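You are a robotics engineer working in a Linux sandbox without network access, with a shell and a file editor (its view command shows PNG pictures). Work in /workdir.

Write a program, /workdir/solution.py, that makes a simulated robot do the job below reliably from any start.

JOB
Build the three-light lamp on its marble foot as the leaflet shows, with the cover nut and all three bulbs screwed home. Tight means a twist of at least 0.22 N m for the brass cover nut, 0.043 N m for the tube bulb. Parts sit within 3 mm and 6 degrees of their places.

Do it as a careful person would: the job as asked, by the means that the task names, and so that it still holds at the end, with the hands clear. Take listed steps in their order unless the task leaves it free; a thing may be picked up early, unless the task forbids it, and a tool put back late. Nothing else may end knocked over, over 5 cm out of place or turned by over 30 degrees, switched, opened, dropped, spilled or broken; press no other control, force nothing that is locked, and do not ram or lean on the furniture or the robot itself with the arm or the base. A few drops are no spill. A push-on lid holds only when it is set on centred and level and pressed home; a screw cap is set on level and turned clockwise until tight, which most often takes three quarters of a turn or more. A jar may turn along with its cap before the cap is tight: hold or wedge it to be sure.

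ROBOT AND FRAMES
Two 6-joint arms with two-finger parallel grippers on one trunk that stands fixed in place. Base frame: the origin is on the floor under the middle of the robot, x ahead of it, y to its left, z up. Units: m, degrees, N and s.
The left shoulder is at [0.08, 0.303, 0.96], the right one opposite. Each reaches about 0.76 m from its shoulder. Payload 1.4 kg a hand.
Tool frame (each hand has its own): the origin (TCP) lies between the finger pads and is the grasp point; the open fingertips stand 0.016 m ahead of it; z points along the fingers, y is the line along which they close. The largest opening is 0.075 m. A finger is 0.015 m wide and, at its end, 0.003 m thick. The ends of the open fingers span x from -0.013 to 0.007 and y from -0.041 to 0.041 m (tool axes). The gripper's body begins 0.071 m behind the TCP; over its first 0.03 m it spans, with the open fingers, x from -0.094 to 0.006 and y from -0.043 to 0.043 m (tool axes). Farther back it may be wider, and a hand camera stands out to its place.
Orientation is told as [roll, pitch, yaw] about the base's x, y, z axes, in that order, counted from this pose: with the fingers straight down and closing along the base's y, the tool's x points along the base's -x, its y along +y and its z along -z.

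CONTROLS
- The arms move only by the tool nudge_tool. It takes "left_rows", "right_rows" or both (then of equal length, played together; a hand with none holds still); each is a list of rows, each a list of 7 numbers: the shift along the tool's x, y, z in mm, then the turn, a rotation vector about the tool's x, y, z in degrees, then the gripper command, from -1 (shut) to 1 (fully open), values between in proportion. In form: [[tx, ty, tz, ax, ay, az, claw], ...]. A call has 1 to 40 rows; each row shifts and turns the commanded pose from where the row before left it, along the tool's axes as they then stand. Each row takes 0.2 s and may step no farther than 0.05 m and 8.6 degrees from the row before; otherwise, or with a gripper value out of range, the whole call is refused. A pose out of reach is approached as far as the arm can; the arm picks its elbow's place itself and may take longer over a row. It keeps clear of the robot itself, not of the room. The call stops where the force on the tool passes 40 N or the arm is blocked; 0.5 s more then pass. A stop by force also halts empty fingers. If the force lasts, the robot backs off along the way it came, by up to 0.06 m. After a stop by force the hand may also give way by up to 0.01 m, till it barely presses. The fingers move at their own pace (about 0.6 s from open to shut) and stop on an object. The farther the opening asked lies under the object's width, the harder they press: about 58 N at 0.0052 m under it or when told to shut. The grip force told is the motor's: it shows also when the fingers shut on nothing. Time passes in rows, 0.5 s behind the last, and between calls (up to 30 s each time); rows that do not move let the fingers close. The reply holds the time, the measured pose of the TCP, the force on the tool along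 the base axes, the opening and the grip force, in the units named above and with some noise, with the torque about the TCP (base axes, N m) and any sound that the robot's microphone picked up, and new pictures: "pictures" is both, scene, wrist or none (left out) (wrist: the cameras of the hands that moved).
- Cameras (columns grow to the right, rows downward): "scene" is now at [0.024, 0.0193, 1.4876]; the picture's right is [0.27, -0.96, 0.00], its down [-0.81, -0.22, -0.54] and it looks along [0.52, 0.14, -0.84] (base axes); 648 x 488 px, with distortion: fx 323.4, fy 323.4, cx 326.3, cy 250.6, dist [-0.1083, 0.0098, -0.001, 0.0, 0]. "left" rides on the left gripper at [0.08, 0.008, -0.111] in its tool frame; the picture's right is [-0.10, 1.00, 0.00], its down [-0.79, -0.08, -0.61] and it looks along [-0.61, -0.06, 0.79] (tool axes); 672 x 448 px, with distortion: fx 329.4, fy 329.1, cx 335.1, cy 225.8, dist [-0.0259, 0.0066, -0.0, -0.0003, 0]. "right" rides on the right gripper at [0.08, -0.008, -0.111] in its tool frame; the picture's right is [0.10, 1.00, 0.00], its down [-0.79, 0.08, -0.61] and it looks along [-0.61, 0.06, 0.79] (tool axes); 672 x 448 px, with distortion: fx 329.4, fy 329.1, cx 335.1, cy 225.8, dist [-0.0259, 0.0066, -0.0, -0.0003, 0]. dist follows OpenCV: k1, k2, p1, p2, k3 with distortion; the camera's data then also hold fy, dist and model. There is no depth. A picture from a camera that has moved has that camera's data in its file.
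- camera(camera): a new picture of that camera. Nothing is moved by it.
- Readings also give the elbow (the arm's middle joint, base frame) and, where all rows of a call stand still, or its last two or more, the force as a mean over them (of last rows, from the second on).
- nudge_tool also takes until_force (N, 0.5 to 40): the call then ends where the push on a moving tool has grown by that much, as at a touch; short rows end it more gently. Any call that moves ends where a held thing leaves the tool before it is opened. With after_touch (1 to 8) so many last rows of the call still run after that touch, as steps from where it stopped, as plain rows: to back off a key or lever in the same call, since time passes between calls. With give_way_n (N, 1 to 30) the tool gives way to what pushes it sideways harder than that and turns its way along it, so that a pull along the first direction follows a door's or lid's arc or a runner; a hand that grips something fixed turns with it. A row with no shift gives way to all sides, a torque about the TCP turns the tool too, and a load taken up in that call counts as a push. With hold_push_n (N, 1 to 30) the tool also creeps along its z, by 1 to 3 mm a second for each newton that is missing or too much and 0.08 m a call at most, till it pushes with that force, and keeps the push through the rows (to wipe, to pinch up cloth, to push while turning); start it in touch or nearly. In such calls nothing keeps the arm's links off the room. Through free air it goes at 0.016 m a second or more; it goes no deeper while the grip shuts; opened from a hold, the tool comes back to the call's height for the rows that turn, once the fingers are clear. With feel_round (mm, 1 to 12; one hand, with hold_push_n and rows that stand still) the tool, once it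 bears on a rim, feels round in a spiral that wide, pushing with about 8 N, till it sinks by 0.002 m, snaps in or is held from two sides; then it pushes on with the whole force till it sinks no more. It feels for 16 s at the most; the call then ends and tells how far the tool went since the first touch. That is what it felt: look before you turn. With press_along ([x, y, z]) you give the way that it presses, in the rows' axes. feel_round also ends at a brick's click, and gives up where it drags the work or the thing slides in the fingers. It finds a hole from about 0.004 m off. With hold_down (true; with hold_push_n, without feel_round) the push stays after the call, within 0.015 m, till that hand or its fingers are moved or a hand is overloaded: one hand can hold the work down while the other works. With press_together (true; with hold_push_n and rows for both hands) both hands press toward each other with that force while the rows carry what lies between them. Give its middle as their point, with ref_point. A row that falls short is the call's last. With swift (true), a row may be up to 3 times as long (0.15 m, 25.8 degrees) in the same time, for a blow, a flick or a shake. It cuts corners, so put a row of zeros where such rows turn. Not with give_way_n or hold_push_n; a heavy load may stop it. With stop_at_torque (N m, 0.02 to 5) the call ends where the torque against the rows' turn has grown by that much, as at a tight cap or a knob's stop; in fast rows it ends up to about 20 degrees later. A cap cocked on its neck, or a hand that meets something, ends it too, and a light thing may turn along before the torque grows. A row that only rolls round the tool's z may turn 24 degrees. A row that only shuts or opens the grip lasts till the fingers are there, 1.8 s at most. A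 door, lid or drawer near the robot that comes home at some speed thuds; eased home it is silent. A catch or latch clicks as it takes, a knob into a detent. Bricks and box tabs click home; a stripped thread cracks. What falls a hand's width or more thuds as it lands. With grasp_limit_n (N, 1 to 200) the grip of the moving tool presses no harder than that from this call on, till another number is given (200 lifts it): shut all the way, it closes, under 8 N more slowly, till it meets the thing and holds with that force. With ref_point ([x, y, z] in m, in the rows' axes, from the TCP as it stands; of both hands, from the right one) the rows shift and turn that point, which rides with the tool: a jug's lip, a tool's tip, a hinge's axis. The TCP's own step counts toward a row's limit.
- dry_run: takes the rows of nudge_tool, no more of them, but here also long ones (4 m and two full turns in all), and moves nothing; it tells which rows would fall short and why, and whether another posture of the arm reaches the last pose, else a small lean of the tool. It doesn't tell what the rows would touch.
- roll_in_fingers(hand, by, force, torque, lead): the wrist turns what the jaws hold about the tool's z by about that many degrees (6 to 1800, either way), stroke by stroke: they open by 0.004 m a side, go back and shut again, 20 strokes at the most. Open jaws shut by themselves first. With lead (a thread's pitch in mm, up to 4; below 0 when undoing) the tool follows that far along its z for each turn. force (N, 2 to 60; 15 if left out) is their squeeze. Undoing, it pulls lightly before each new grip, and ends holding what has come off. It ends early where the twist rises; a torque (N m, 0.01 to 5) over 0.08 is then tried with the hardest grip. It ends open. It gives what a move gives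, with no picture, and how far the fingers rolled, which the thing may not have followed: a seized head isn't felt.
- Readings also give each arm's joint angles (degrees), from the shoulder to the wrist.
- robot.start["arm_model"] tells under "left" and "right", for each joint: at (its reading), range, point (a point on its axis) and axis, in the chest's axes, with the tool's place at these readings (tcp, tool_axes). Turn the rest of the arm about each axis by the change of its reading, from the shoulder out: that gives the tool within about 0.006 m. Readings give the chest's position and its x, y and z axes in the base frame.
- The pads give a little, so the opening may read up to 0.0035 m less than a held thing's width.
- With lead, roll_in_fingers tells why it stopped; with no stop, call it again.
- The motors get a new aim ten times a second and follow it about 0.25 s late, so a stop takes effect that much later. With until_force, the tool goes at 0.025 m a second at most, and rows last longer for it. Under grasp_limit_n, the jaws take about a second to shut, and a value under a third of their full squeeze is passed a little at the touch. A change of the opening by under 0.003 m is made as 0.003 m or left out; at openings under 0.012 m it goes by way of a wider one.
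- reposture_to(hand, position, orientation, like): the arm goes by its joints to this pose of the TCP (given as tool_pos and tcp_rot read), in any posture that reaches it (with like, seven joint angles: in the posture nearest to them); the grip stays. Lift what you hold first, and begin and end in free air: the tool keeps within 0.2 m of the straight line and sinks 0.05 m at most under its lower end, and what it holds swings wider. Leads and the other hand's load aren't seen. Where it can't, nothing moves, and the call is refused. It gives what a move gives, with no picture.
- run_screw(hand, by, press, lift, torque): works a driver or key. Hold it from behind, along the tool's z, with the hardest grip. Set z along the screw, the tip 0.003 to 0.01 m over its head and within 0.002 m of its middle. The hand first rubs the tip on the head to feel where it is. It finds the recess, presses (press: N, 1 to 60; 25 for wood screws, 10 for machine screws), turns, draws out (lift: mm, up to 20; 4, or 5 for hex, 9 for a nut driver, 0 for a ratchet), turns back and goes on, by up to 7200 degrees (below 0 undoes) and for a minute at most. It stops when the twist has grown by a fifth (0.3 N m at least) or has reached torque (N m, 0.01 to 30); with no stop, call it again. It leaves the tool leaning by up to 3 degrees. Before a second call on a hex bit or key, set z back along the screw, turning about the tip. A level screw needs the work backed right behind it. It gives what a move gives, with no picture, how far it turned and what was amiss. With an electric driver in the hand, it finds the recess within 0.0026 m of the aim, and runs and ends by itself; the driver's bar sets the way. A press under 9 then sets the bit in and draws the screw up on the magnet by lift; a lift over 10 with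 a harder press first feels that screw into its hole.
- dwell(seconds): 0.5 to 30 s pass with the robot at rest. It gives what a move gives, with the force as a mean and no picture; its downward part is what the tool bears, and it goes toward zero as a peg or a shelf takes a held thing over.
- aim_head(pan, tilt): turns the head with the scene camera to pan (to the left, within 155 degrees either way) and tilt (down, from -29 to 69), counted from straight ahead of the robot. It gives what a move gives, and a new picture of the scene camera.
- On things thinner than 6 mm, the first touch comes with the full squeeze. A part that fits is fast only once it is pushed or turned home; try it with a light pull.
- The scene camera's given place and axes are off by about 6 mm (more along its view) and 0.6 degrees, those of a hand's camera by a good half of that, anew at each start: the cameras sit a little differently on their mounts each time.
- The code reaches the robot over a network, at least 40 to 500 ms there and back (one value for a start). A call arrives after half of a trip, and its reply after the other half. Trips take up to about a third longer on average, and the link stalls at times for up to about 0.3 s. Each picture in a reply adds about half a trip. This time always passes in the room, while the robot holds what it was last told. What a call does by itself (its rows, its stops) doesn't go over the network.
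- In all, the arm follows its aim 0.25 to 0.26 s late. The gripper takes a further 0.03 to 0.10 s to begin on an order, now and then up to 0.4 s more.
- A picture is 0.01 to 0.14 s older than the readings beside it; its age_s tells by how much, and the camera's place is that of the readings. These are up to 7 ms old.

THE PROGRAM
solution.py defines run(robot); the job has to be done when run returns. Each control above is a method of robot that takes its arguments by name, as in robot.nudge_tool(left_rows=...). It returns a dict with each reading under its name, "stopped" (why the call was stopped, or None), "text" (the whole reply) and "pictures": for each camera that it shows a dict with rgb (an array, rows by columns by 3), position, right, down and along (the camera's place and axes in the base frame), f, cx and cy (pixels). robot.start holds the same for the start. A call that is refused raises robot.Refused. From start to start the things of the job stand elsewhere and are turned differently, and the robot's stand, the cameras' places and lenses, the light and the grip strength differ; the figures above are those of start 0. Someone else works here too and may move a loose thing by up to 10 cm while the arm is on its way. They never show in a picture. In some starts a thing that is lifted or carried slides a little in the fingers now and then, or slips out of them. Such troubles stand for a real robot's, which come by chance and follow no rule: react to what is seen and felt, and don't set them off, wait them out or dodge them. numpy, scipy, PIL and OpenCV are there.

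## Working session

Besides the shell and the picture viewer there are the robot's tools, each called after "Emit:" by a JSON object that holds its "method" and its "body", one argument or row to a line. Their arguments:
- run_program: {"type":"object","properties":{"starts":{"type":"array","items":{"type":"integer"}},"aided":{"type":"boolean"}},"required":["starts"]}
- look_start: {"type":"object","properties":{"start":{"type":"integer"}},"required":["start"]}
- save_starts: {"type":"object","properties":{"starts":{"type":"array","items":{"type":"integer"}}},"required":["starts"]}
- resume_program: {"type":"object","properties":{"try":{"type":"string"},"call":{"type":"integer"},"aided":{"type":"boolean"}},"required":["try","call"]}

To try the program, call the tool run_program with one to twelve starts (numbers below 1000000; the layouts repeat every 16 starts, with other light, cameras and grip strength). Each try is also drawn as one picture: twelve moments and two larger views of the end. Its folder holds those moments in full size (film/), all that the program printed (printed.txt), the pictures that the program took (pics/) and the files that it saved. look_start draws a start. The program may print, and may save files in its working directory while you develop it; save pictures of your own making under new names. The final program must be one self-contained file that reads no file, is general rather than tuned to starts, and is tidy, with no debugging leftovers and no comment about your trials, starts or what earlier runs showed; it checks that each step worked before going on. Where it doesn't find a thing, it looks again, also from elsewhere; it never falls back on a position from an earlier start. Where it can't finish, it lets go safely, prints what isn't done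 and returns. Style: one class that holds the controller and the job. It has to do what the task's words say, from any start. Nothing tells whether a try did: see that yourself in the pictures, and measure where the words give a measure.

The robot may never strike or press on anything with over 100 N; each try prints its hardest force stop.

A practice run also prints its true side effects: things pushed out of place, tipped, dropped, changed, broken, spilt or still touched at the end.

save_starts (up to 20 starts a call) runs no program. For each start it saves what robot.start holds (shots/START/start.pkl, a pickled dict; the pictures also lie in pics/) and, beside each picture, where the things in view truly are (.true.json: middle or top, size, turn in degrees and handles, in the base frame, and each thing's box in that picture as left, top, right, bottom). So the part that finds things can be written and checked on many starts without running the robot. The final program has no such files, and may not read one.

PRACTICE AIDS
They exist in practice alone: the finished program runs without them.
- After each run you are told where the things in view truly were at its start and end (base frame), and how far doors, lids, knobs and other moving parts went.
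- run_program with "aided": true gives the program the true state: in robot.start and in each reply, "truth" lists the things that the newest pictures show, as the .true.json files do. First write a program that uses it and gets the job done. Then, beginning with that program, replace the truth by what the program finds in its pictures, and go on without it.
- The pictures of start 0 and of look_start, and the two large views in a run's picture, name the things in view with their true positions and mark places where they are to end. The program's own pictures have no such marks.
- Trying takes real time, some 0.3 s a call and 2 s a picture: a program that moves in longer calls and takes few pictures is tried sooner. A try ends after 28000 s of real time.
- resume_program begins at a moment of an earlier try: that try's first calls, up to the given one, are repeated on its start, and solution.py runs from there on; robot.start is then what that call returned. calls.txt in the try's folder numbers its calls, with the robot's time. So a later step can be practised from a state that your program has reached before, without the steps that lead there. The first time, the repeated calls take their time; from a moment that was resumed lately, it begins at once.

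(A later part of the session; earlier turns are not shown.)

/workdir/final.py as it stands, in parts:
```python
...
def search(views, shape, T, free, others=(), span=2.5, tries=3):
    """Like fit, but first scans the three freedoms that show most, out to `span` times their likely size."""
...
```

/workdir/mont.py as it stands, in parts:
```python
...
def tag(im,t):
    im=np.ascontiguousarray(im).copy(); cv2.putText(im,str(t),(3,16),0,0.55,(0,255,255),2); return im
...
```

Emit:
{"method": "run_program", "body": {
  "starts": [64,65,66,67,68,69,70,71,72,73]
}}

```text
start 64: the program ran to its end; ended at 1555 s after 651 calls; force stops 0; side effects: none; picture: runs/036_start64/film.png
truly, at the start (base frame, m): marble lamp foot middle [0.459, 0.216, 0.799], turned 2.0 degrees; turned red column middle [0.319, -0.221, 0.769], turned 145.0 degrees; brass arm hub middle [0.356, 0.088, 0.751], turned 32.0 degrees; black lamp arm middle [0.411, -0.098, 0.78], turned -129.0 degrees; brass drip cup middle [0.338, 0.5, 0.745], turned -7.0 degrees; cream candle sleeve middle [0.291, 0.326, 0.765], turned -117.0 degrees; indigo candle shade middle [0.32, 0.6, 0.775], turned -90.0 degrees; black lamp arm middle [0.506, 0.033, 0.78], turned -4.0 degrees; brass drip cup middle [0.379, 0.349, 0.745], turned 33.0 degrees; cream candle sleeve middle [0.317, 0.73, 0.765], turned -89.0 degrees; indigo candle shade middle [0.472, 0.597, 0.775], turned -110.0 degrees; black lamp arm middle [0.239, 0.117, 0.78], turned -114.0 degrees; brass drip cup middle [0.497, 0.362, 0.745], turned -64.0 degrees; cream candle sleeve middle [0.328, 0.245, 0.765], turned 114.0 degrees; indigo candle shade middle [0.476, 0.466, 0.775], turned -92.0 degrees; brass cover nut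 middle [0.304, -0.052, 0.761], turned 99.0 degrees
truly, at the end (base frame, m): marble lamp foot middle [0.345, -0.032, 0.799], turned 10.0 degrees; turned red column middle [0.346, -0.032, 0.793], turned 156.0 degrees; brass arm hub middle [0.345, -0.032, 0.833], turned 100.0 degrees; black lamp arm middle [0.308, 0.015, 0.87], turned 128.0 degrees; cream candle sleeve middle [0.44, -0.019, 0.884], turned -108.0 degrees; indigo candle shade middle [0.441, -0.02, 0.928], turned -142.0 degrees; black lamp arm middle [0.405, -0.023, 0.87], turned 8.0 degrees; brass drip cup middle [0.44, -0.019, 0.861], turned -10.0 degrees; cream candle sleeve middle [0.31, -0.12, 0.884], turned 159.0 degrees; indigo candle shade middle [0.287, 0.041, 0.928], turned -141.0 degrees; black lamp arm middle [0.323, -0.088, 0.87], turned -113.0 degrees; brass drip cup middle [0.31, -0.121, 0.861], turned -126.0 degrees; indigo candle shade middle [0.311, -0.121, 0.928], turned -154.0 degrees; brass cover nut middle [0.345, -0.032, 0.866], turned 97.0 degrees; tube bulb middle [0.287, 0.042, 0.925], turned -87.0 degrees; tube bulb middle [0.31, -0.12, 0.925], turned -58.0 degrees
The lamp is built.

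start 65: the program ran to its end; ended at 1645 s after 661 calls; force stops 0; side effects: none; picture: runs/036_start65/film.png
truly, at the start (base frame, m): marble lamp foot middle [0.383, 0.036, 0.799], turned -89.0 degrees; turned red column middle [0.468, -0.108, 0.769], turned -114.0 degrees; brass arm hub middle [0.38, -0.143, 0.751], turned 23.0 degrees; black lamp arm middle [0.27, -0.296, 0.78], turned -90.0 degrees; brass drip cup middle [0.281, 0.19, 0.745], turned -69.0 degrees; cream candle sleeve middle [0.262, 0.09, 0.765], turned -103.0 degrees; indigo candle shade middle [0.25, 0.501, 0.775], turned 17.0 degrees; black lamp arm middle [0.269, -0.203, 0.78], turned 179.0 degrees; brass drip cup middle [0.367, 0.188, 0.745], turned 44.0 degrees; cream candle sleeve middle [0.236, 0.276, 0.765], turned -125.0 degrees; indigo candle shade middle [0.392, 0.45, 0.775], turned -98.0 degrees; black lamp arm middle [0.396, -0.342, 0.78], turned -84.0 degrees; brass drip cup middle [0.47, 0.154, 0.745], turned -84.0 degrees; cream candle sleeve middle [0.315, 0.292, 0.765], turned -63.0 degrees; indigo candle shade middle [0.422, 0.303, 0.775], turned -86.0 degrees; brass cover nut middle [0.249, -0.001, 0.761], turned -11.0 degrees
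truly, at the end (base frame, m): marble lamp foot middle [0.363, 0.0, 0.799], turned 8.0 degrees; turned red column middle [0.363, 0.0, 0.793], turned -9.0 degrees; brass arm hub middle [0.363, 0.0, 0.833], turned -49.0 degrees; black lamp arm middle [0.318, -0.038, 0.87], turned -140.0 degrees; brass drip cup middle [0.453, -0.03, 0.861], turned -106.0 degrees; cream candle sleeve middle [0.291, -0.061, 0.884], turned -22.0 degrees; indigo candle shade middle [0.453, -0.03, 0.928], turned -101.0 degrees; black lamp arm middle [0.352, 0.059, 0.87], turned 102.0 degrees; indigo candle shade middle [0.291, -0.062, 0.928], turned -180.0 degrees; black lamp arm middle [0.42, -0.019, 0.87], turned -19.0 degrees; brass drip cup middle [0.291, -0.061, 0.861], turned -163.0 degrees; cream candle sleeve middle [0.452, -0.03, 0.884], turned -162.0 degrees; indigo candle shade middle [0.343, 0.093, 0.928], turned -116.0 degrees; brass cover nut middle [0.363, 0.0, 0.866], turned -23.0 degrees; tube bulb middle [0.344, 0.093, 0.925], turned -93.0 degrees; tube bulb middle [0.291, -0.06, 0.925], turned -4.0 degrees
Setback: the bulb slipped out of the fingers.
The lamp is built.

start 66: the program ran to its end; ended at 1923 s after 792 calls; force stops 0; side effects: none; picture: runs/036_start66/film.png
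truly, at the start (base frame, m): marble lamp foot middle [0.48, 0.18, 0.799], turned -90.0 degrees; turned red column middle [0.403, 0.033, 0.769], turned 48.0 degrees; brass arm hub middle [0.319, 0.047, 0.751], turned 5.0 degrees; black lamp arm middle [0.427, -0.183, 0.78], turned 45.0 degrees; brass drip cup middle [0.354, 0.13, 0.745], turned 54.0 degrees; cream candle sleeve middle [0.362, 0.4, 0.765], turned 45.0 degrees; black lamp arm middle [0.304, -0.108, 0.78], turned -80.0 degrees; brass drip cup middle [0.437, 0.335, 0.745], turned 19.0 degrees; cream candle sleeve middle [0.348, 0.33, 0.765], turned -10.0 degrees; indigo candle shade middle [0.521, 0.606, 0.775], turned 148.0 degrees; black lamp arm middle [0.513, -0.138, 0.78], turned 86.0 degrees; brass drip cup middle [0.526, 0.302, 0.745], turned -121.0 degrees; cream candle sleeve middle [0.314, 0.266, 0.765], turned 154.0 degrees; indigo candle shade middle [0.542, 0.417, 0.775], turned -94.0 degrees; brass cover nut middle [0.375, -0.072, 0.761], turned 2.0 degrees; tube bulb middle [0.543, -0.275, 0.752], turned -56.0 degrees
truly, at the end (base frame, m): marble lamp foot middle [0.366, 0.018, 0.799], turned -68.0 degrees; turned red column middle [0.366, 0.018, 0.793], turned -122.0 degrees; brass arm hub middle [0.366, 0.018, 0.833], turned -11.0 degrees; black lamp arm middle [0.356, -0.041, 0.87], turned -99.0 degrees; brass drip cup middle [0.351, -0.076, 0.861], turned 75.0 degrees; cream candle sleeve middle [0.455, 0.05, 0.884], turned 16.0 degrees; indigo candle shade middle [0.391, 0.266, 0.777], turned 106.0 degrees; black lamp arm middle [0.422, 0.038, 0.87], turned 20.0 degrees; cream candle sleeve middle [0.351, -0.076, 0.884], turned -108.0 degrees; indigo candle shade middle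 [0.294, 0.078, 0.928], turned 95.0 degrees; brass drip cup middle [0.456, 0.051, 0.861], turned -151.0 degrees; indigo candle shade middle [0.455, 0.049, 0.928], turned -124.0 degrees; brass cover nut middle [0.366, 0.018, 0.866], turned 1.0 degrees; tube bulb middle [0.35, -0.075, 0.925], turned -164.0 degrees; tube bulb middle [0.293, 0.078, 0.925], turned -119.0 degrees; tube bulb middle [0.455, 0.05, 0.925], turned 143.0 degrees
Setback: the nut slipped out of the fingers.
Setback: the hub slipped out of the fingers.
Setback: the bulb slipped out of the fingers.
Setback: the shade slipped out of the fingers.
Setback: the shade slipped out of the fingers.
Setback: the shade slipped out of the fingers.
Setback: no way to move the shade.
Setback: no way to move the shade.
Setback: no way to move the shade.
Setback: no way to move the shade.
Setback: no way to move the shade.
Setback: no way to move the shade.
Setback: no way to move the shade.
Setback: no way to move the shade.
Not done: 1 x shade

start 67: the program ran to its end; ended at 1860 s after 659 calls; force stops 0; side effects: none; picture: runs/036_start67/film.png
truly, at the start (base frame, m): marble lamp foot middle [0.423, 0.057, 0.799], turned -178.0 degrees; turned red column middle [0.368, -0.149, 0.769], turned -87.0 degrees; brass arm hub middle [0.281, -0.143, 0.751], turned -58.0 degrees; black lamp arm middle [0.283, -0.294, 0.78], turned -84.0 degrees; brass drip cup middle [0.342, 0.189, 0.745], turned 166.0 degrees; cream candle sleeve middle [0.302, 0.095, 0.765], turned 65.0 degrees; indigo candle shade middle [0.311, 0.53, 0.775], turned 48.0 degrees; black lamp arm middle [0.324, -0.06, 0.78], turned 167.0 degrees; brass drip cup middle [0.236, 0.205, 0.745], turned 160.0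 degrees; cream candle sleeve middle [0.301, 0.356, 0.765], turned 84.0 degrees; indigo candle shade middle [0.454, 0.496, 0.775], turned 87.0 degrees; black lamp arm middle [0.437, -0.387, 0.78], turned -79.0 degrees; brass drip cup middle [0.426, 0.191, 0.745], turned -84.0 degrees; cream candle sleeve middle [0.307, 0.257, 0.765], turned -6.0 degrees; indigo candle shade middle [0.491, 0.341, 0.775], turned -82.0 degrees; brass cover nut middle [0.469, -0.117, 0.761], turned 167.0 degrees
truly, at the end (base frame, m): marble lamp foot middle [0.377, 0.016, 0.799], turned -120.0 degrees; turned red column middle [0.377, 0.016, 0.793], turned -106.0 degrees; brass arm hub middle [0.377, 0.016, 0.833], turned -90.0 degrees; black lamp arm middle [0.407, -0.036, 0.87], turned -59.0 degrees; brass drip cup middle [0.425, -0.065, 0.861], turned 49.0 degrees; cream candle sleeve middle [0.426, -0.066, 0.884], turned 125.0 degrees; indigo candle shade middle [0.426, -0.067, 0.928], turned -3.0 degrees; black lamp arm middle [0.407, 0.067, 0.87], turned 60.0 degrees; indigo candle shade middle [0.426, 0.097, 0.928], turned 38.0 degrees; black lamp arm middle [0.317, 0.017, 0.87], turned 179.0 degrees; brass drip cup middle [0.425, 0.098, 0.861], turned 176.0 degrees; indigo candle shade middle [0.282, 0.016, 0.928], turned -142.0 degrees; brass cover nut middle [0.377, 0.016, 0.866], turned 47.0 degrees; tube bulb middle [0.425, 0.098, 0.925], turned 83.0 degrees; tube bulb middle [0.282, 0.017, 0.925], turned -133.0 degrees; tube bulb middle [0.425, -0.066, 0.925], turned -122.0 degrees
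Setback: the column isn't where it was.
The lamp is built.

start 68: the program ran to its end; ended at 1786 s after 642 calls; force stops 0; side effects: none; picture: runs/036_start68/film.png
truly, at the start (base frame, m): marble lamp foot middle [0.446, 0.015, 0.799], turned -10.0 degrees; turned red column middle [0.475, -0.136, 0.769], turned -84.0 degrees; brass arm hub middle [0.375, -0.153, 0.751], turned 60.0 degrees; black lamp arm middle [0.297, 0.009, 0.78], turned -172.0 degrees; brass drip cup middle [0.312, 0.188, 0.745], turned -137.0 degrees; cream candle sleeve middle [0.283, 0.083, 0.765], turned -71.0 degrees; indigo candle shade middle [0.325, 0.519, 0.775], turned -19.0 degrees; black lamp arm middle [0.296, -0.281, 0.78], turned -19.0 degrees; brass drip cup middle [0.363, 0.356, 0.745], turned 44.0 degrees; cream candle sleeve middle [0.269, 0.307, 0.765], turned 59.0 degrees; indigo candle shade middle [0.473, 0.498, 0.775], turned 161.0 degrees; black lamp arm middle [0.421, -0.276, 0.78], turned 90.0 degrees; brass drip cup middle [0.397, 0.166, 0.745], turned -103.0 degrees; cream candle sleeve middle [0.455, 0.235, 0.765], turned -94.0 degrees; indigo candle shade middle [0.488, 0.345, 0.775], turned -95.0 degrees; brass cover nut middle [0.258, -0.197, 0.761], turned 137.0 degrees
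truly, at the end (base frame, m): marble lamp foot middle [0.342, -0.021, 0.799], turned 83.0 degrees; turned red column middle [0.342, -0.021, 0.793], turned 8.0 degrees; brass arm hub middle [0.342, -0.021, 0.833], turned 61.0 degrees; black lamp arm middle [0.342, 0.039, 0.87], turned 89.0 degrees; brass drip cup middle [0.26, -0.068, 0.861], turned 73.0 degrees; cream candle sleeve middle [0.426, -0.066, 0.884], turned 71.0 degrees; indigo candle shade middle [0.426, -0.066, 0.928], turned -70.0 degrees; black lamp arm middle [0.394, -0.049, 0.87], turned -28.0 degrees; indigo candle shade middle [0.342, 0.073, 0.928], turned 123.0 degrees; black lamp arm middle [0.29, -0.051, 0.87], turned -150.0 degrees; brass drip cup middle [0.425, -0.066, 0.861], turned -132.0 degrees; indigo candle shade middle [0.26, -0.069, 0.928], turned 176.0 degrees; brass cover nut middle [0.342, -0.021, 0.866], turned 41.0 degrees; tube bulb middle [0.342, 0.074, 0.925], turned -30.0 degrees; tube bulb middle [0.425, -0.066, 0.925], turned -112.0 degrees; tube bulb middle [0.26, -0.068, 0.925], turned -94.0 degrees
The lamp is built.

start 69: the program ran to its end; ended at 1682 s after 677 calls; force stops 0; side effects: none; picture: runs/036_start69/film.png
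truly, at the start (base frame, m): marble lamp foot middle [0.466, 0.114, 0.799], turned 92.0 degrees; turned red column middle [0.249, 0.016, 0.769], turned -8.0 degrees; brass arm hub middle [0.377, -0.354, 0.751], turned 163.0 degrees; black lamp arm middle [0.312, -0.25, 0.78], turned -158.0 degrees; brass drip cup middle [0.377, 0.302, 0.745], turned -13.0 degrees; cream candle sleeve middle [0.348, 0.186, 0.765], turned 165.0 degrees; indigo candle shade middle [0.308, 0.566, 0.775], turned -32.0 degrees; black lamp arm middle [0.315, 0.021, 0.78], turned 94.0 degrees; brass drip cup middle [0.452, 0.586, 0.745], turned -77.0 degrees; cream candle sleeve middle [0.288, 0.319, 0.765], turned -92.0 degrees; indigo candle shade middle [0.477, 0.481, 0.775], turned -85.0 degrees; black lamp arm middle [0.393, -0.059, 0.78], turned 120.0 degrees; brass drip cup middle [0.48, 0.229, 0.745], turned -83.0 degrees; cream candle sleeve middle [0.255, 0.204, 0.765], turned 96.0 degrees; indigo candle shade middle [0.478, 0.342, 0.775], turned -86.0 degrees; brass cover nut middle [0.5, -0.101, 0.761], turned 12.0 degrees
truly, at the end (base frame, m): marble lamp foot middle [0.347, 0.068, 0.799], turned 100.0 degrees; turned red column middle [0.348, 0.068, 0.793], turned 2.0 degrees; brass arm hub middle [0.348, 0.068, 0.833], turned -21.0 degrees; black lamp arm middle [0.328, 0.012, 0.87], turned -109.0 degrees; brass drip cup middle [0.441, 0.084, 0.861], turned -2.0 degrees; indigo candle shade middle [0.441, 0.083, 0.928], turned -93.0 degrees; black lamp arm middle [0.309, 0.113, 0.87], turned 131.0 degrees; cream candle sleeve middle [0.441, 0.084, 0.884], turned 129.0 degrees; indigo candle shade middle [0.286, 0.139, 0.928], turned -115.0 degrees; black lamp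 arm middle [0.407, 0.078, 0.87], turned 10.0 degrees; brass drip cup middle [0.317, -0.022, 0.861], turned 170.0 degrees; cream candle sleeve middle [0.316, -0.021, 0.884], turned -174.0 degrees; indigo candle shade middle [0.316, -0.022, 0.928], turned -137.0 degrees; brass cover nut middle [0.347, 0.068, 0.866], turned 4.0 degrees; tube bulb middle [0.316, -0.021, 0.925], turned 141.0 degrees; tube bulb middle [0.286, 0.14, 0.925], turned -133.0 degrees
Setback: the arm doesn't go on.
Setback: the bulb isn't where it was.
Setback: the bulb isn't where it was.
The lamp is built.

start 70: the program ran to its end; ended at 1847 s after 626 calls; force stops 0; side effects: none; picture: runs/036_start70/film.png
truly, at the start (base frame, m): marble lamp foot middle [0.504, 0.19, 0.799], turned 74.0 degrees; turned red column middle [0.462, -0.143, 0.769], turned -97.0 degrees; brass arm hub middle [0.489, -0.005, 0.751], turned 86.0 degrees; black lamp arm middle [0.378, 0.046, 0.78], turned -157.0 degrees; brass drip cup middle [0.351, 0.515, 0.745], turned 156.0 degrees; cream candle sleeve middle [0.331, 0.397, 0.765], turned 177.0 degrees; indigo candle shade middle [0.391, 0.626, 0.775], turned 80.0 degrees; black lamp arm middle [0.324, -0.251, 0.78], turned 92.0 degrees; brass drip cup middle [0.434, 0.341, 0.745], turned -14.0 degrees; cream candle sleeve middle [0.345, 0.132, 0.765], turned 9.0 degrees; indigo candle shade middle [0.533, 0.65, 0.775], turned -48.0 degrees; black lamp arm middle [0.479, -0.22, 0.78], turned -157.0 degrees; brass drip cup middle [0.533, 0.348, 0.745], turned -103.0 degrees; cream candle sleeve middle [0.285, 0.262, 0.765], turned 126.0 degrees; indigo candle shade middle [0.528, 0.486, 0.775], turned -106.0 degrees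; brass cover nut middle [0.336, -0.145, 0.761], turned -160.0 degrees
truly, at the end (base frame, m): marble lamp foot middle [0.364, -0.02, 0.799], turned 174.0 degrees; turned red column middle [0.364, -0.02, 0.793], turned 2.0 degrees; brass arm hub middle [0.364, -0.02, 0.833], turned 71.0 degrees; black lamp arm middle [0.353, 0.039, 0.87], turned 100.0 degrees; brass drip cup middle [0.453, -0.052, 0.861], turned 127.0 degrees; cream candle sleeve middle [0.453, -0.051, 0.884], turned 109.0 degrees; indigo candle shade middle [0.391, 0.626, 0.775], turned 80.0 degrees; black lamp arm middle [0.319, -0.059, 0.87], turned -138.0 degrees; brass drip cup middle [0.347, 0.073, 0.861], turned -73.0 degrees; cream candle sleeve middle [0.293, -0.083, 0.884], turned 69.0 degrees; indigo candle shade middle [0.533, 0.65, 0.775], turned -48.0 degrees; black lamp arm middle [0.42, -0.04, 0.87], turned -20.0 degrees; brass drip cup middle [0.293, -0.083, 0.861], turned 147.0 degrees; cream candle sleeve middle [0.347, 0.073, 0.884], turned 66.0 degrees; indigo candle shade middle [0.528, 0.486, 0.775], turned -106.0 degrees; brass cover nut middle [0.364, -0.02, 0.866], turned 127.0 degrees
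Setback: can't find block, bulb.
Setback: can't find block, bulb.
Setback: can't find block, bulb.
Setback: no way to move the bulb.
Setback: no way to move the bulb.
Setback: no way to move the bulb.
Setback: no way to move the bulb.
Setback: no way to move the bulb.
Not done: 1 x bulb, 3 x shade

start 71: the program ran to its end; ended at 1681 s after 674 calls; force stops 0; side effects: none; picture: runs/036_start71/film.png
truly, at the start (base frame, m): marble lamp foot middle [0.416, 0.023, 0.799], turned 4.0 degrees; turned red column middle [0.196, -0.156, 0.769], turned 97.0 degrees; brass arm hub middle [0.364, -0.155, 0.751], turned -97.0 degrees; black lamp arm middle [0.278, -0.267, 0.78], turned 16.0 degrees; brass drip cup middle [0.241, 0.283, 0.745], turned -87.0 degrees; cream candle sleeve middle [0.428, 0.158, 0.765], turned -87.0 degrees; indigo candle shade middle [0.246, 0.531, 0.775], turned 171.0 degrees; black lamp arm middle [0.264, 0.021, 0.78], turned 155.0 degrees; brass drip cup middle [0.354, 0.197, 0.745], turned -57.0 degrees; cream candle sleeve middle [0.248, 0.164, 0.765], turned 123.0 degrees; indigo candle shade middle [0.418, 0.55, 0.775], turned -133.0 degrees; black lamp arm middle [0.306, -0.372, 0.78], turned -178.0 degrees; brass drip cup middle [0.457, 0.249, 0.745], turned -75.0 degrees; cream candle sleeve middle [0.356, 0.274, 0.765], turned 30.0 degrees; indigo candle shade middle [0.388, 0.412, 0.775], turned -91.0 degrees; brass cover nut middle [0.273, -0.11, 0.761], turned 5.0 degrees
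truly, at the end (base frame, m): marble lamp foot middle [0.341, 0.032, 0.799], turned 116.0 degrees; turned red column middle [0.341, 0.031, 0.793], turned -151.0 degrees; brass arm hub middle [0.341, 0.031, 0.833], turned -39.0 degrees; black lamp arm middle [0.4, 0.021, 0.87], turned -11.0 degrees; brass drip cup middle [0.279, -0.04, 0.861], turned -8.0 degrees; indigo candle shade middle [0.435, 0.013, 0.928], turned 111.0 degrees; black lamp arm middle [0.32, 0.087, 0.87], turned 110.0 degrees; indigo candle shade middle [0.279, -0.042, 0.928], turned 154.0 degrees; black lamp arm middle [0.302, -0.014, 0.87], turned -131.0 degrees; brass drip cup middle [0.434, 0.014, 0.861], turned -137.0 degrees; cream candle sleeve middle [0.434, 0.013, 0.884], turned -11.0 degrees; indigo candle shade middle [0.309, 0.12, 0.928], turned -119.0 degrees; brass cover nut middle [0.341, 0.032, 0.866], turned 76.0 degrees; tube bulb middle [0.307, 0.12, 0.925], turned -100.0 degrees; tube bulb middle [0.434, 0.014, 0.925], turned -171.0 degrees; tube bulb middle [0.279, -0.04, 0.925], turned -67.0 degrees
Setback: the bulb isn't where it was.
The lamp is built.

start 72: the program ran to its end; ended at 1738 s after 681 calls; force stops 0; side effects: none; picture: runs/036_start72/film.png
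truly, at the start (base frame, m): marble lamp foot middle [0.568, 0.111, 0.799], turned 168.0 degrees; turned red column middle [0.482, -0.037, 0.769], turned -163.0 degrees; brass arm hub middle [0.368, -0.072, 0.751], turned 18.0 degrees; black lamp arm middle [0.391, -0.34, 0.78], turned 17.0 degrees; brass drip cup middle [0.435, 0.194, 0.745], turned 99.0 degrees; cream candle sleeve middle [0.393, 0.275, 0.765], turned -9.0 degrees; indigo candle shade middle [0.439, 0.547, 0.775], turned -91.0 degrees; black lamp arm middle [0.441, -0.174, 0.78], turned -30.0 degrees; brass drip cup middle [0.529, 0.245, 0.745], turned -94.0 degrees; cream candle sleeve middle [0.388, 0.365, 0.765], turned -103.0 degrees; indigo candle shade middle [0.589, 0.536, 0.775], turned -8.0 degrees; black lamp arm middle [0.54, -0.176, 0.78], turned -67.0 degrees; brass drip cup middle [0.604, 0.262, 0.745], turned -87.0 degrees; cream candle sleeve middle [0.491, 0.329, 0.765], turned -29.0 degrees; indigo candle shade middle [0.588, 0.374, 0.775], turned -99.0 degrees; brass cover nut middle [0.417, 0.067, 0.761], turned -151.0 degrees
truly, at the end (base frame, m): marble lamp foot middle [0.414, 0.039, 0.799], turned 175.0 degrees; turned red column middle [0.414, 0.039, 0.793], turned -125.0 degrees; brass arm hub middle [0.414, 0.039, 0.833], turned -20.0 degrees; black lamp arm middle [0.376, 0.085, 0.87], turned 130.0 degrees; indigo candle shade middle [0.508, 0.055, 0.928], turned -121.0 degrees; black lamp arm middle [0.473, 0.049, 0.87], turned 9.0 degrees; brass drip cup middle [0.508, 0.054, 0.861], turned -146.0 degrees; cream candle sleeve middle [0.508, 0.055, 0.884], turned -136.0 degrees; indigo candle shade middle [0.379, -0.05, 0.928], turned -89.0 degrees; black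 lamp arm middle [0.392, -0.016, 0.87], turned -112.0 degrees; brass drip cup middle [0.38, -0.049, 0.861], turned -148.0 degrees; cream candle sleeve middle [0.379, -0.049, 0.884], turned -110.0 degrees; indigo candle shade middle [0.354, 0.111, 0.928], turned -130.0 degrees; brass cover nut middle [0.414, 0.039, 0.866], turned -165.0 degrees; tube bulb middle [0.508, 0.054, 0.925], turned -65.0 degrees; tube bulb middle [0.353, 0.112, 0.925], turned -61.0 degrees
The lamp is built.

start 73: the program ran to its end; ended at 1246 s after 348 calls; force stops 0; side effects: none; picture: runs/036_start73/film.png
truly, at the start (base frame, m): marble lamp foot middle [0.497, 0.104, 0.799], turned -90.0 degrees; turned red column middle [0.328, 0.063, 0.769], turned 130.0 degrees; brass arm hub middle [0.32, -0.152, 0.751], turned -145.0 degrees; black lamp arm middle [0.282, -0.322, 0.78], turned -114.0 degrees; brass drip cup middle [0.4, 0.326, 0.745], turned 133.0 degrees; cream candle sleeve middle [0.324, 0.302, 0.765], turned -112.0 degrees; indigo candle shade middle [0.357, 0.557, 0.775], turned -4.0 degrees; black lamp arm middle [0.478, -0.124, 0.78], turned -73.0 degrees; brass drip cup middle [0.468, 0.235, 0.745], turned -59.0 degrees; cream candle sleeve middle [0.353, 0.427, 0.765], turned -158.0 degrees; indigo candle shade middle [0.525, 0.485, 0.775], turned -73.0 degrees; black lamp arm middle [0.558, -0.112, 0.78], turned 100.0 degrees; brass drip cup middle [0.555, 0.223, 0.745], turned -84.0 degrees; cream candle sleeve middle [0.374, 0.136, 0.765], turned 99.0 degrees; indigo candle shade middle [0.534, 0.344, 0.775], turned -83.0 degrees; brass cover nut middle [0.332, -0.027, 0.761], turned -158.0 degrees
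truly, at the end (base frame, m): marble lamp foot middle [0.363, -0.039, 0.799], turned -80.0 degrees; turned red column middle [0.364, -0.039, 0.793], turned 38.0 degrees; brass arm hub middle [0.363, -0.039, 0.833], turned -139.0 degrees; black lamp arm middle [0.424, -0.027, 0.868], turned 12.0 degrees; brass drip cup middle [0.4, 0.326, 0.745], turned 133.0 degrees; cream candle sleeve middle [0.324, 0.302, 0.765], turned -112.0 degrees; indigo candle shade middle [0.357, 0.557, 0.775], turned -4.0 degrees; black lamp arm middle [0.324, 0.008, 0.868], turned 129.0 degrees; brass drip cup middle [0.468, 0.235, 0.745], turned -59.0 degrees; cream candle sleeve middle [0.353, 0.427, 0.765], turned -158.0 degrees; indigo candle shade middle [0.525, 0.485, 0.775], turned -73.0 degrees; black lamp arm middle [0.38, -0.112, 0.792], turned -131.0 degrees; brass drip cup middle [0.555, 0.223, 0.745], turned -84.0 degrees; cream candle sleeve middle [0.368, 0.137, 0.765], turned 98.0 degrees; indigo candle shade middle [0.534, 0.344, 0.775], turned -83.0 degrees; brass cover nut middle [0.362, 0.217, 0.761], turned -47.0 degrees
Setback: the foot slipped out of the fingers.
Setback: the arm isn't on its seat.
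Setback: can't find arm.
Setback: can't find arm.
Setback: can't find arm.
Setback: can't find arm.
Setback: can't find arm.
Setback: can't find arm.
Setback: can't find arm.
Not done: 1 x arm, 1 x nut, 3 x cup, 3 x sleeve, 3 x bulb, 3 x shade
```

```bash
cd /workdir; ls runs/036_start66 runs/036_start66/pics | head -30; ls runs/036_start66/pics | wc -l; tail -5 runs/036_start66/calls.txt | cut -c1-300; cat tmp/pics.py tmp/pm.py; df -h . | tail -1
```

```text
runs/036_start66:
calls.txt
film
film.png
pics
printed.txt
solution.py

runs/036_start66/pics:
000_left.json
000_left.png
000_right.json
000_right.png
000_scene.json
000_scene.png
001_left.json
001_left.png
001_right.json
001_right.png
002_left.json
002_left.png
002_right.json
002_right.png
004_left.json
004_left.png
004_right.json
004_right.png
005_left.json
005_left.png
005_right.json
674
788 1909.4 s nudge_tool
789 1911.0 s nudge_tool
790 1911.2 s camera
791 1918.3 s nudge_tool
792 1922.9 s nudge_tool
import sys;sys.path.insert(0,'/workdir')
import cv2,numpy as np,glob
from devlib import load
from mont import tag
run=glob.glob('/workdir/runs/'+sys.argv[1]+'*')[0];want=[int(x) for x in sys.argv[2].split(',')];cols=int(sys.argv[3]) if len(sys.argv)>3 else 3
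box=[int(x) for x in sys.argv[4].split(',')] if len(sys.argv)>4 else None
L=load(run+'/log.pkl',False);ims=[]
for e in L:
    if e['n'] in want:
        for c,p in (e['r'].get('pictures') or {}).items():
            im=cv2.imdecode(p['rgb'],1)[::-1,::-1,::-1].copy()
            if box: im=im[box[1]:box[3],box[0]:box[2]]
            w=1344//cols;im=cv2.resize(im,(w,im.shape[0]*w//im.shape[1]),interpolation=cv2.INTER_CUBIC)
            ims.append(tag((255*(im/255.)**.7).astype(np.uint8),f"{e['n']} {c}"))
while len(ims)%cols: ims.append(ims[0]*0)
cv2.imwrite('/workdir/tmp/a.png',np.vstack([np.hstack(ims[i:i+cols]) for i in range(0,len(ims),cols)]))
"""pictures from several runs: run:call,call ..."""
import sys;sys.path.insert(0,'/workdir')
import numpy as np,cv2
from devlib import load
from mont import montage,tag
ims=[];cols=int(sys.argv[1]);sc=float(sys.argv[2])
for a in sys.argv[3:]:
    run,calls=a.split(':');calls=list(map(int,calls.split(',')))
    for e in load('/workdir/runs/'+run+'/log.pkl'):
        if e['n'] in calls:
            for c,p in e['r'].get('pictures',{}).items():
                ims.append(tag(cv2.resize(p['rgb'][::-1,::-1,::-1].copy(),None,fx=sc,fy=sc,interpolation=cv2.INTER_AREA),f"{run[-2:]} {e['n']} {c}"))
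montage(ims,cols)
/dev/vda        252G  9.7G   72G  12% /
```

View /workdir/runs/036_start66/film.png

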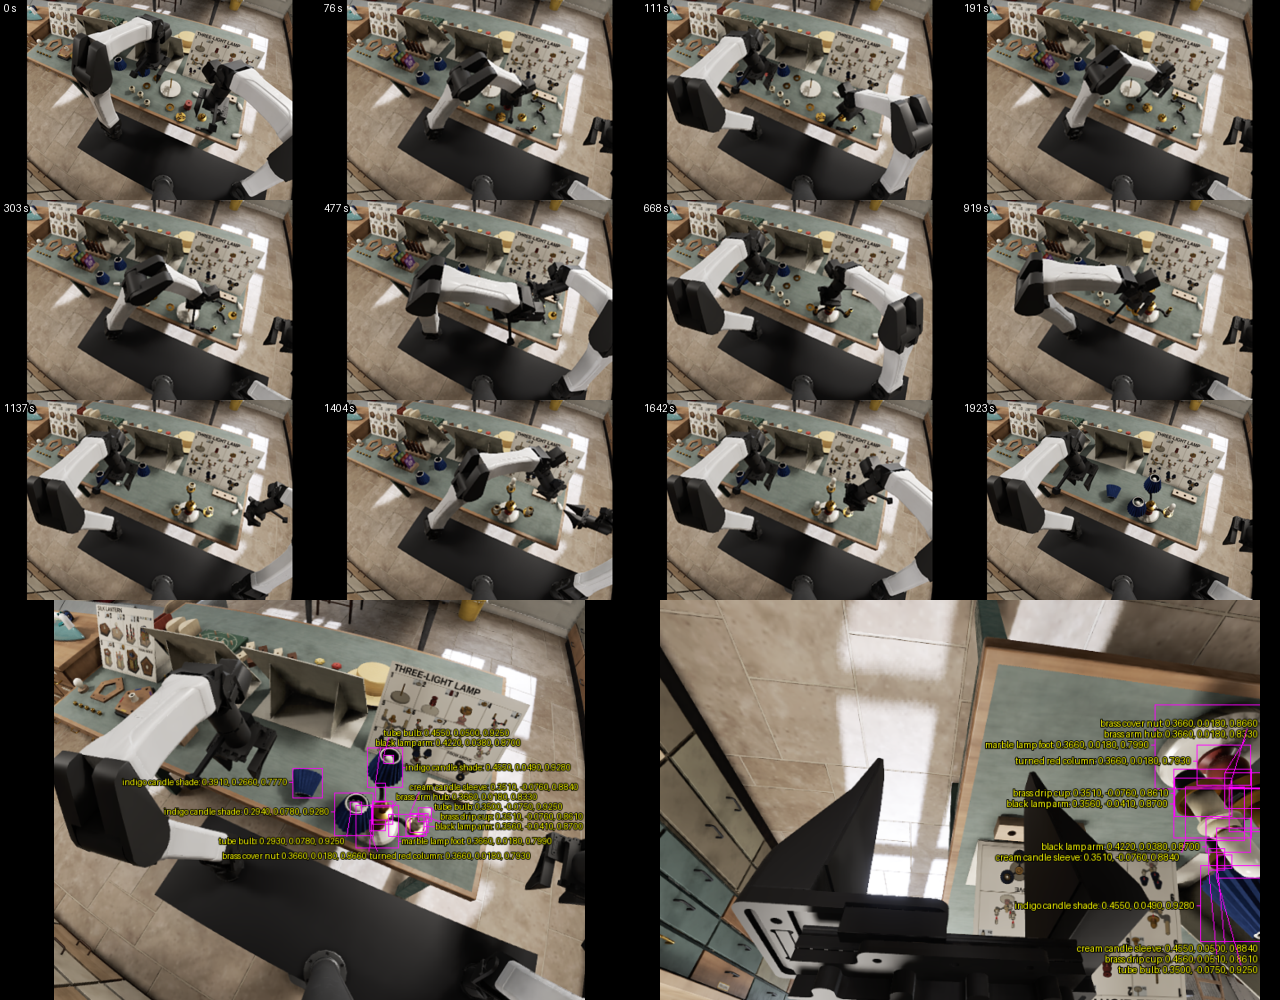

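```bash
cd /workdir && cat > tmp/pp.py <<'E'
"""pictures of a final run: run from to cols [step] ; or run list cols"""
import sys;sys.path.insert(0,'/workdir')
import cv2,numpy as np,glob,re
from mont import tag
run=glob.glob('/workdir/runs/'+sys.argv[1]+'*')[0];cols=int(sys.argv[3])
fs=[(int(re.search(r'(\d+)_(\w+)\.png',f).group(1)),f) for f in sorted(glob.glob(run+'/pics/*.png')) if 'scene' not in f]
if '-' in sys.argv[2]:
    a,b=map(int,sys.argv[2].split('-'));fs=[x for x in fs if a<=x[0]<=b]
else:
    w=[int(x) for x in sys.argv[2].split(',')];fs=[x for x in fs if x[0] in w]
ims=[]
for n,f in fs:
    im=cv2.imread(f)[::-1,::-1].copy();w=1344//cols;im=cv2.resize(im,(w,im.shape[0]*w//im.shape[1]),interpolation=cv2.INTER_AREA)
    ims.append(tag((255*(im/255.)**.7).astype(np.uint8),f.split('/')[-1][:-4]))
while len(ims)%cols: ims.append(ims[0]*0)
cv2.imwrite('/workdir/tmp/a.png',np.vstack([np.hstack(ims[i:i+cols]) for i in range(0,len(ims),cols)]));print(len(fs))
E
ls runs/036_start66/pics | tail -40 | grep png | tr '\n' ' '; cat runs/036_start66/pics/$(ls runs/036_start66/pics | grep json | tail -1) | head -c 900; echo; sed -n '690,792p' runs/036_start66/calls.txt | awk '{printf "%s:%s:%s ", $1,$2,substr($4,1,1)}'; cat runs/036_start66/printed.txt | head -5
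```

```text
814_left.png 816_left.png 817_right.png 819_left.png 821_left.png 824_left.png 829_left.png 830_left.png 831_left.png 832_left.png 834_left.png 837_left.png 842_left.png 843_right.png 845_left.png 846_right.png 849_left.png 850_left.png 852_left.png 853_right.png {"position": [0.4169, -0.1742, 1.0085], "right": [-0.9954, -0.0589, -0.0757], "down": [-0.0621, -0.207, 0.9763], "along": [-0.0732, 0.9766, 0.2023], "f": 329.4, "cx": 335.1, "cy": 225.8, "fy": 329.1, "dist": [-0.0259, 0.0066, -0.0, -0.0003, 0], "model": "radial", "age_s": 0.092}
690:1682.2:n 691:1685.3:n 692:1687.9:n 693:1691.0:n 694:1692.0:n 695:1694.2:n 696:1696.9:n 697:1698.3:n 698:1699.3:n 699:1700.7:n 700:1701.8:n 701:1703.5:n 702:1708.6:n 703:1712.0:n 704:1715.6:n 705:1718.0:n 706:1720.5:n 707:1720.6:c 708:1722.3:n 709:1724.2:n 710:1726.2:n 711:1729.6:n 712:1730.6:n 713:1732.2:n 714:1735.1:n 715:1737.8:n 716:1742.3:n 717:1748.1:n 718:1753.3:n 719:1756.8:n 720:1756.9:c 721:1758.7:n 722:1760.3:n 723:1762.3:n 724:1767.7:n 725:1768.8:n 726:1770.4:n 727:1773.5:n 728:1776.7:n 729:1781.3:n 730:1784.0:n 731:1788.8:n 732:1792.4:n 733:1792.5:c 734:1794.2:n 735:1795.9:n 736:1797.9:n 737:1803.6:n 738:1806.5:n 739:1810.4:n 740:1810.5:c 741:1810.8:c 742:1813.2:n 743:1813.3:c 744:1813.6:c 745:1818.3:n 746:1818.4:c 747:1818.7:c 748:1821.3:n 749:1821.4:d 750:1823.4:n 751:1826.6:n 752:1827.7:n 753:1829.4:n 754:1829.6:c 755:1833.9:n 756:1838.8:n 757:1842.3:n 758:1842.5:c 759:1844.2:n 760:1845.6:n 761:1847.7:n 762:1852.0:n 763:1853.0:n 764:1854.6:n 765:1857.1:n 766:1861.3:n 767:1865.5:n 768:1867.8:n 769:1872.9:n 770:1876.5:n 771:1876.6:c 772:1878.3:n 773:1879.9:n 774:1882.0:n 775:1886.4:n 776:1889.3:n 777:1891.7:n 778:1895.9:n 779:1896.0:c 780:1896.3:c 781:1899.8:n 782:1899.9:c 783:1900.1:c 784:1903.0:n 785:1903.1:d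 786:1905.1:n 787:1908.3:n 788:1909.4:n 789:1911.0:n 790:1911.2:c 791:1918.3:n 792:1922.9:n Setback: the nut slipped out of the fingers.
Setback: the hub slipped out of the fingers.
Setback: the bulb slipped out of the fingers.
Setback: the shade slipped out of the fingers.
Setback: the shade slipped out of the fingers.
```

View /workdir/runs/036_start73/film.png

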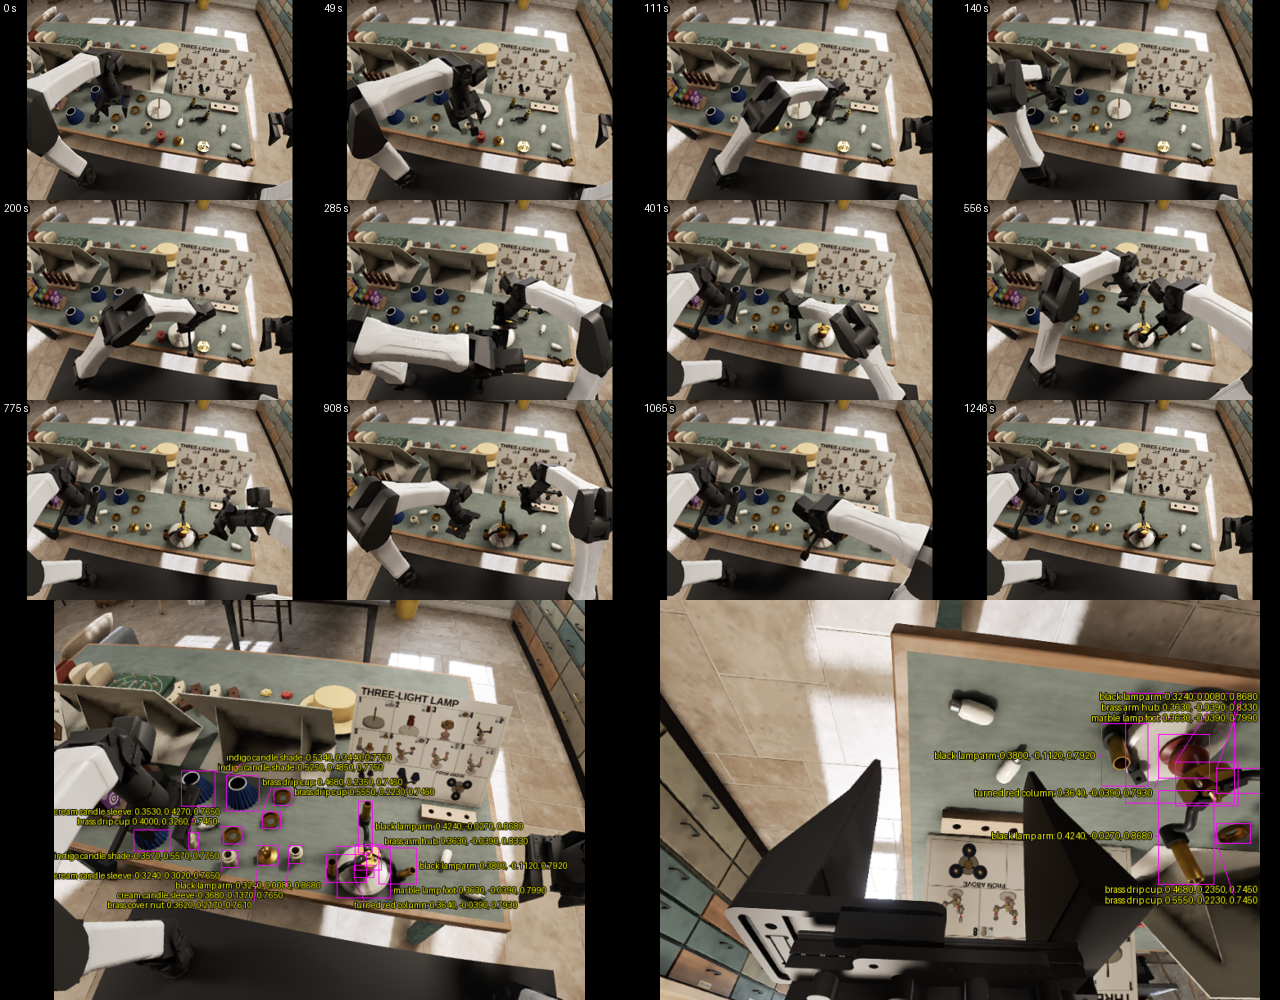

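View /workdir/runs/036_start70/film.png

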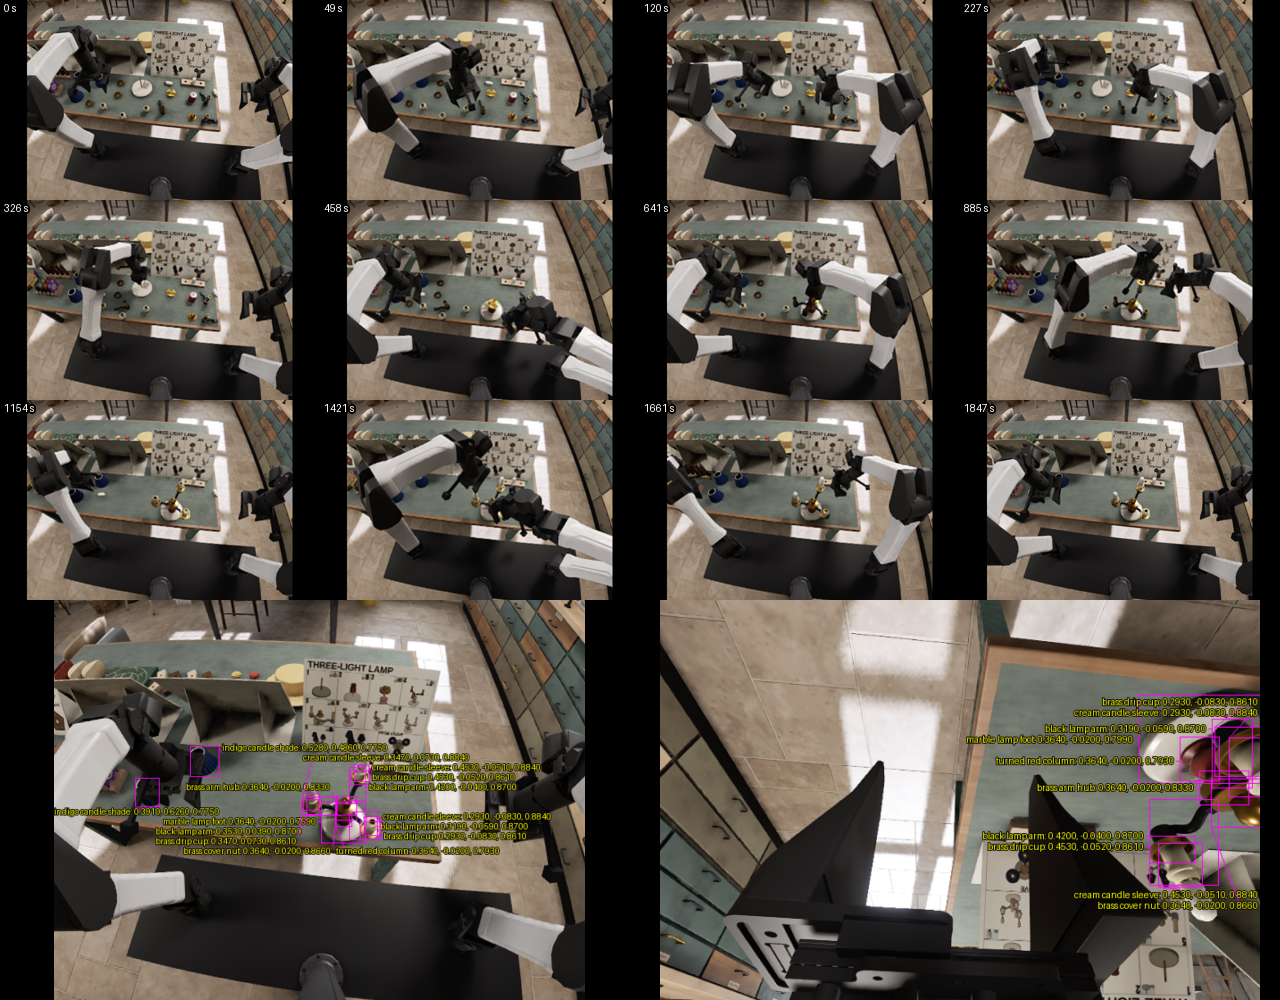

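```bash
cd /workdir && ls runs/036_start73/pics | grep png | sed 's/.png//;s/_left/L/;s/_right/R/' | tr '\n' ' ' | cut -c1-2500; echo; sed -n '170,260p' runs/036_start73/calls.txt | awk '{printf "%s:%d%s ", $1,$2,substr($4,1,1)}'
```

```text
000L 000R 000_scene 001L 001R 002L 002R 004L 004R 005L 005R 007L 007R 008L 008R 010L 010R 011L 011R 013L 013R 014L 014R 016L 016R 020L 023L 027L 028L 035L 036L 041L 044L 046L 052L 054L 058L 061L 066L 068L 069L 070L 073L 076L 078L 084L 085L 089L 092L 097L 098R 101L 103L 105L 106R 109R 112R 116R 122R 123L 126R 127R 129R 130L 133R 136R 140R 146R 147L 150R 151L 154R 155R 157R 158L 161R 165R 168R 169R 176R 178L 181L 184L 188L 189R 193L 194L 195L 197L 198R 200R 203R 206R 207R 215R 216R 218R 221R 226R 227L 229R 230L 232R 233L 236R 237R 239R 240L 246R 247R 248R 249R 251R 252R 253R 254R 255R 256R 258R 259L 260L 261L 262L 263L 264L 265L 266L 268L 269L 272R 273R 274R 276R 277R 278R 279R 280R 281L 282L 283L 284L 286L 287L 288L 289L 290L 291L 294R 295R 297R 298R 299R 300R 301R 302R 303L 304L 306L 307L 308L 309L 310L 311L 312L 313L 317R 318R 319R 320R 321R 322R 323R 324R 325L 327L 328L 329L 330L 331L 332L 333L 334L 335L 339R 340R 341R 342R 343R 344R 345R 346R 347L 348L 350L 351L 352L 353L 354L 355L 356L 357L 360R 361R 363R 364R 365R 366R 367R 368R 369L 370L 371L 372L 373L 374L 376L 377L 378L 379L 382R 383R 384R 385R 386R 387R 389R 390R 391L 392L 393L 394L 395L 396L 397L 398L 399L 400L 

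170:489n 171:493n 172:495n 173:498n 174:501n 175:503n 176:504n 177:506n 178:511n 179:515n 180:515c 181:517n 182:519n 183:521n 184:528n 185:531n 186:535n 187:535c 188:536c 189:540n 190:540c 191:540c 192:544n 193:544c 194:545c 195:548n 196:548d 197:551n 198:552n 199:553n 200:555n 201:556c 202:557n 203:559n 204:564n 205:568n 206:572n 207:577n 208:580n 209:585n 210:590n 211:598n 212:604n 213:607n 214:614n 215:620n 216:624n 217:628n 218:631n 219:634n 220:640n 221:643n 222:649n 223:652n 224:656n 225:659n 226:664n 227:674n 228:679n 229:682n 230:687n 231:691n 232:694n 233:700n 234:707n 235:714n 236:718n 237:722n 238:725n 239:728n 240:734n 241:738n 242:740n 243:744n 244:746n 245:751n 246:754n 247:763n 248:766n 249:769n 250:774n 251:782n 252:784n 253:790n 254:796n 255:804n 256:808n 257:813n 258:818n 259:822n 260:828n 
```

```bash
cd /workdir && python tmp/pp.py 036_start73 215-248 4
```

```text
17
```

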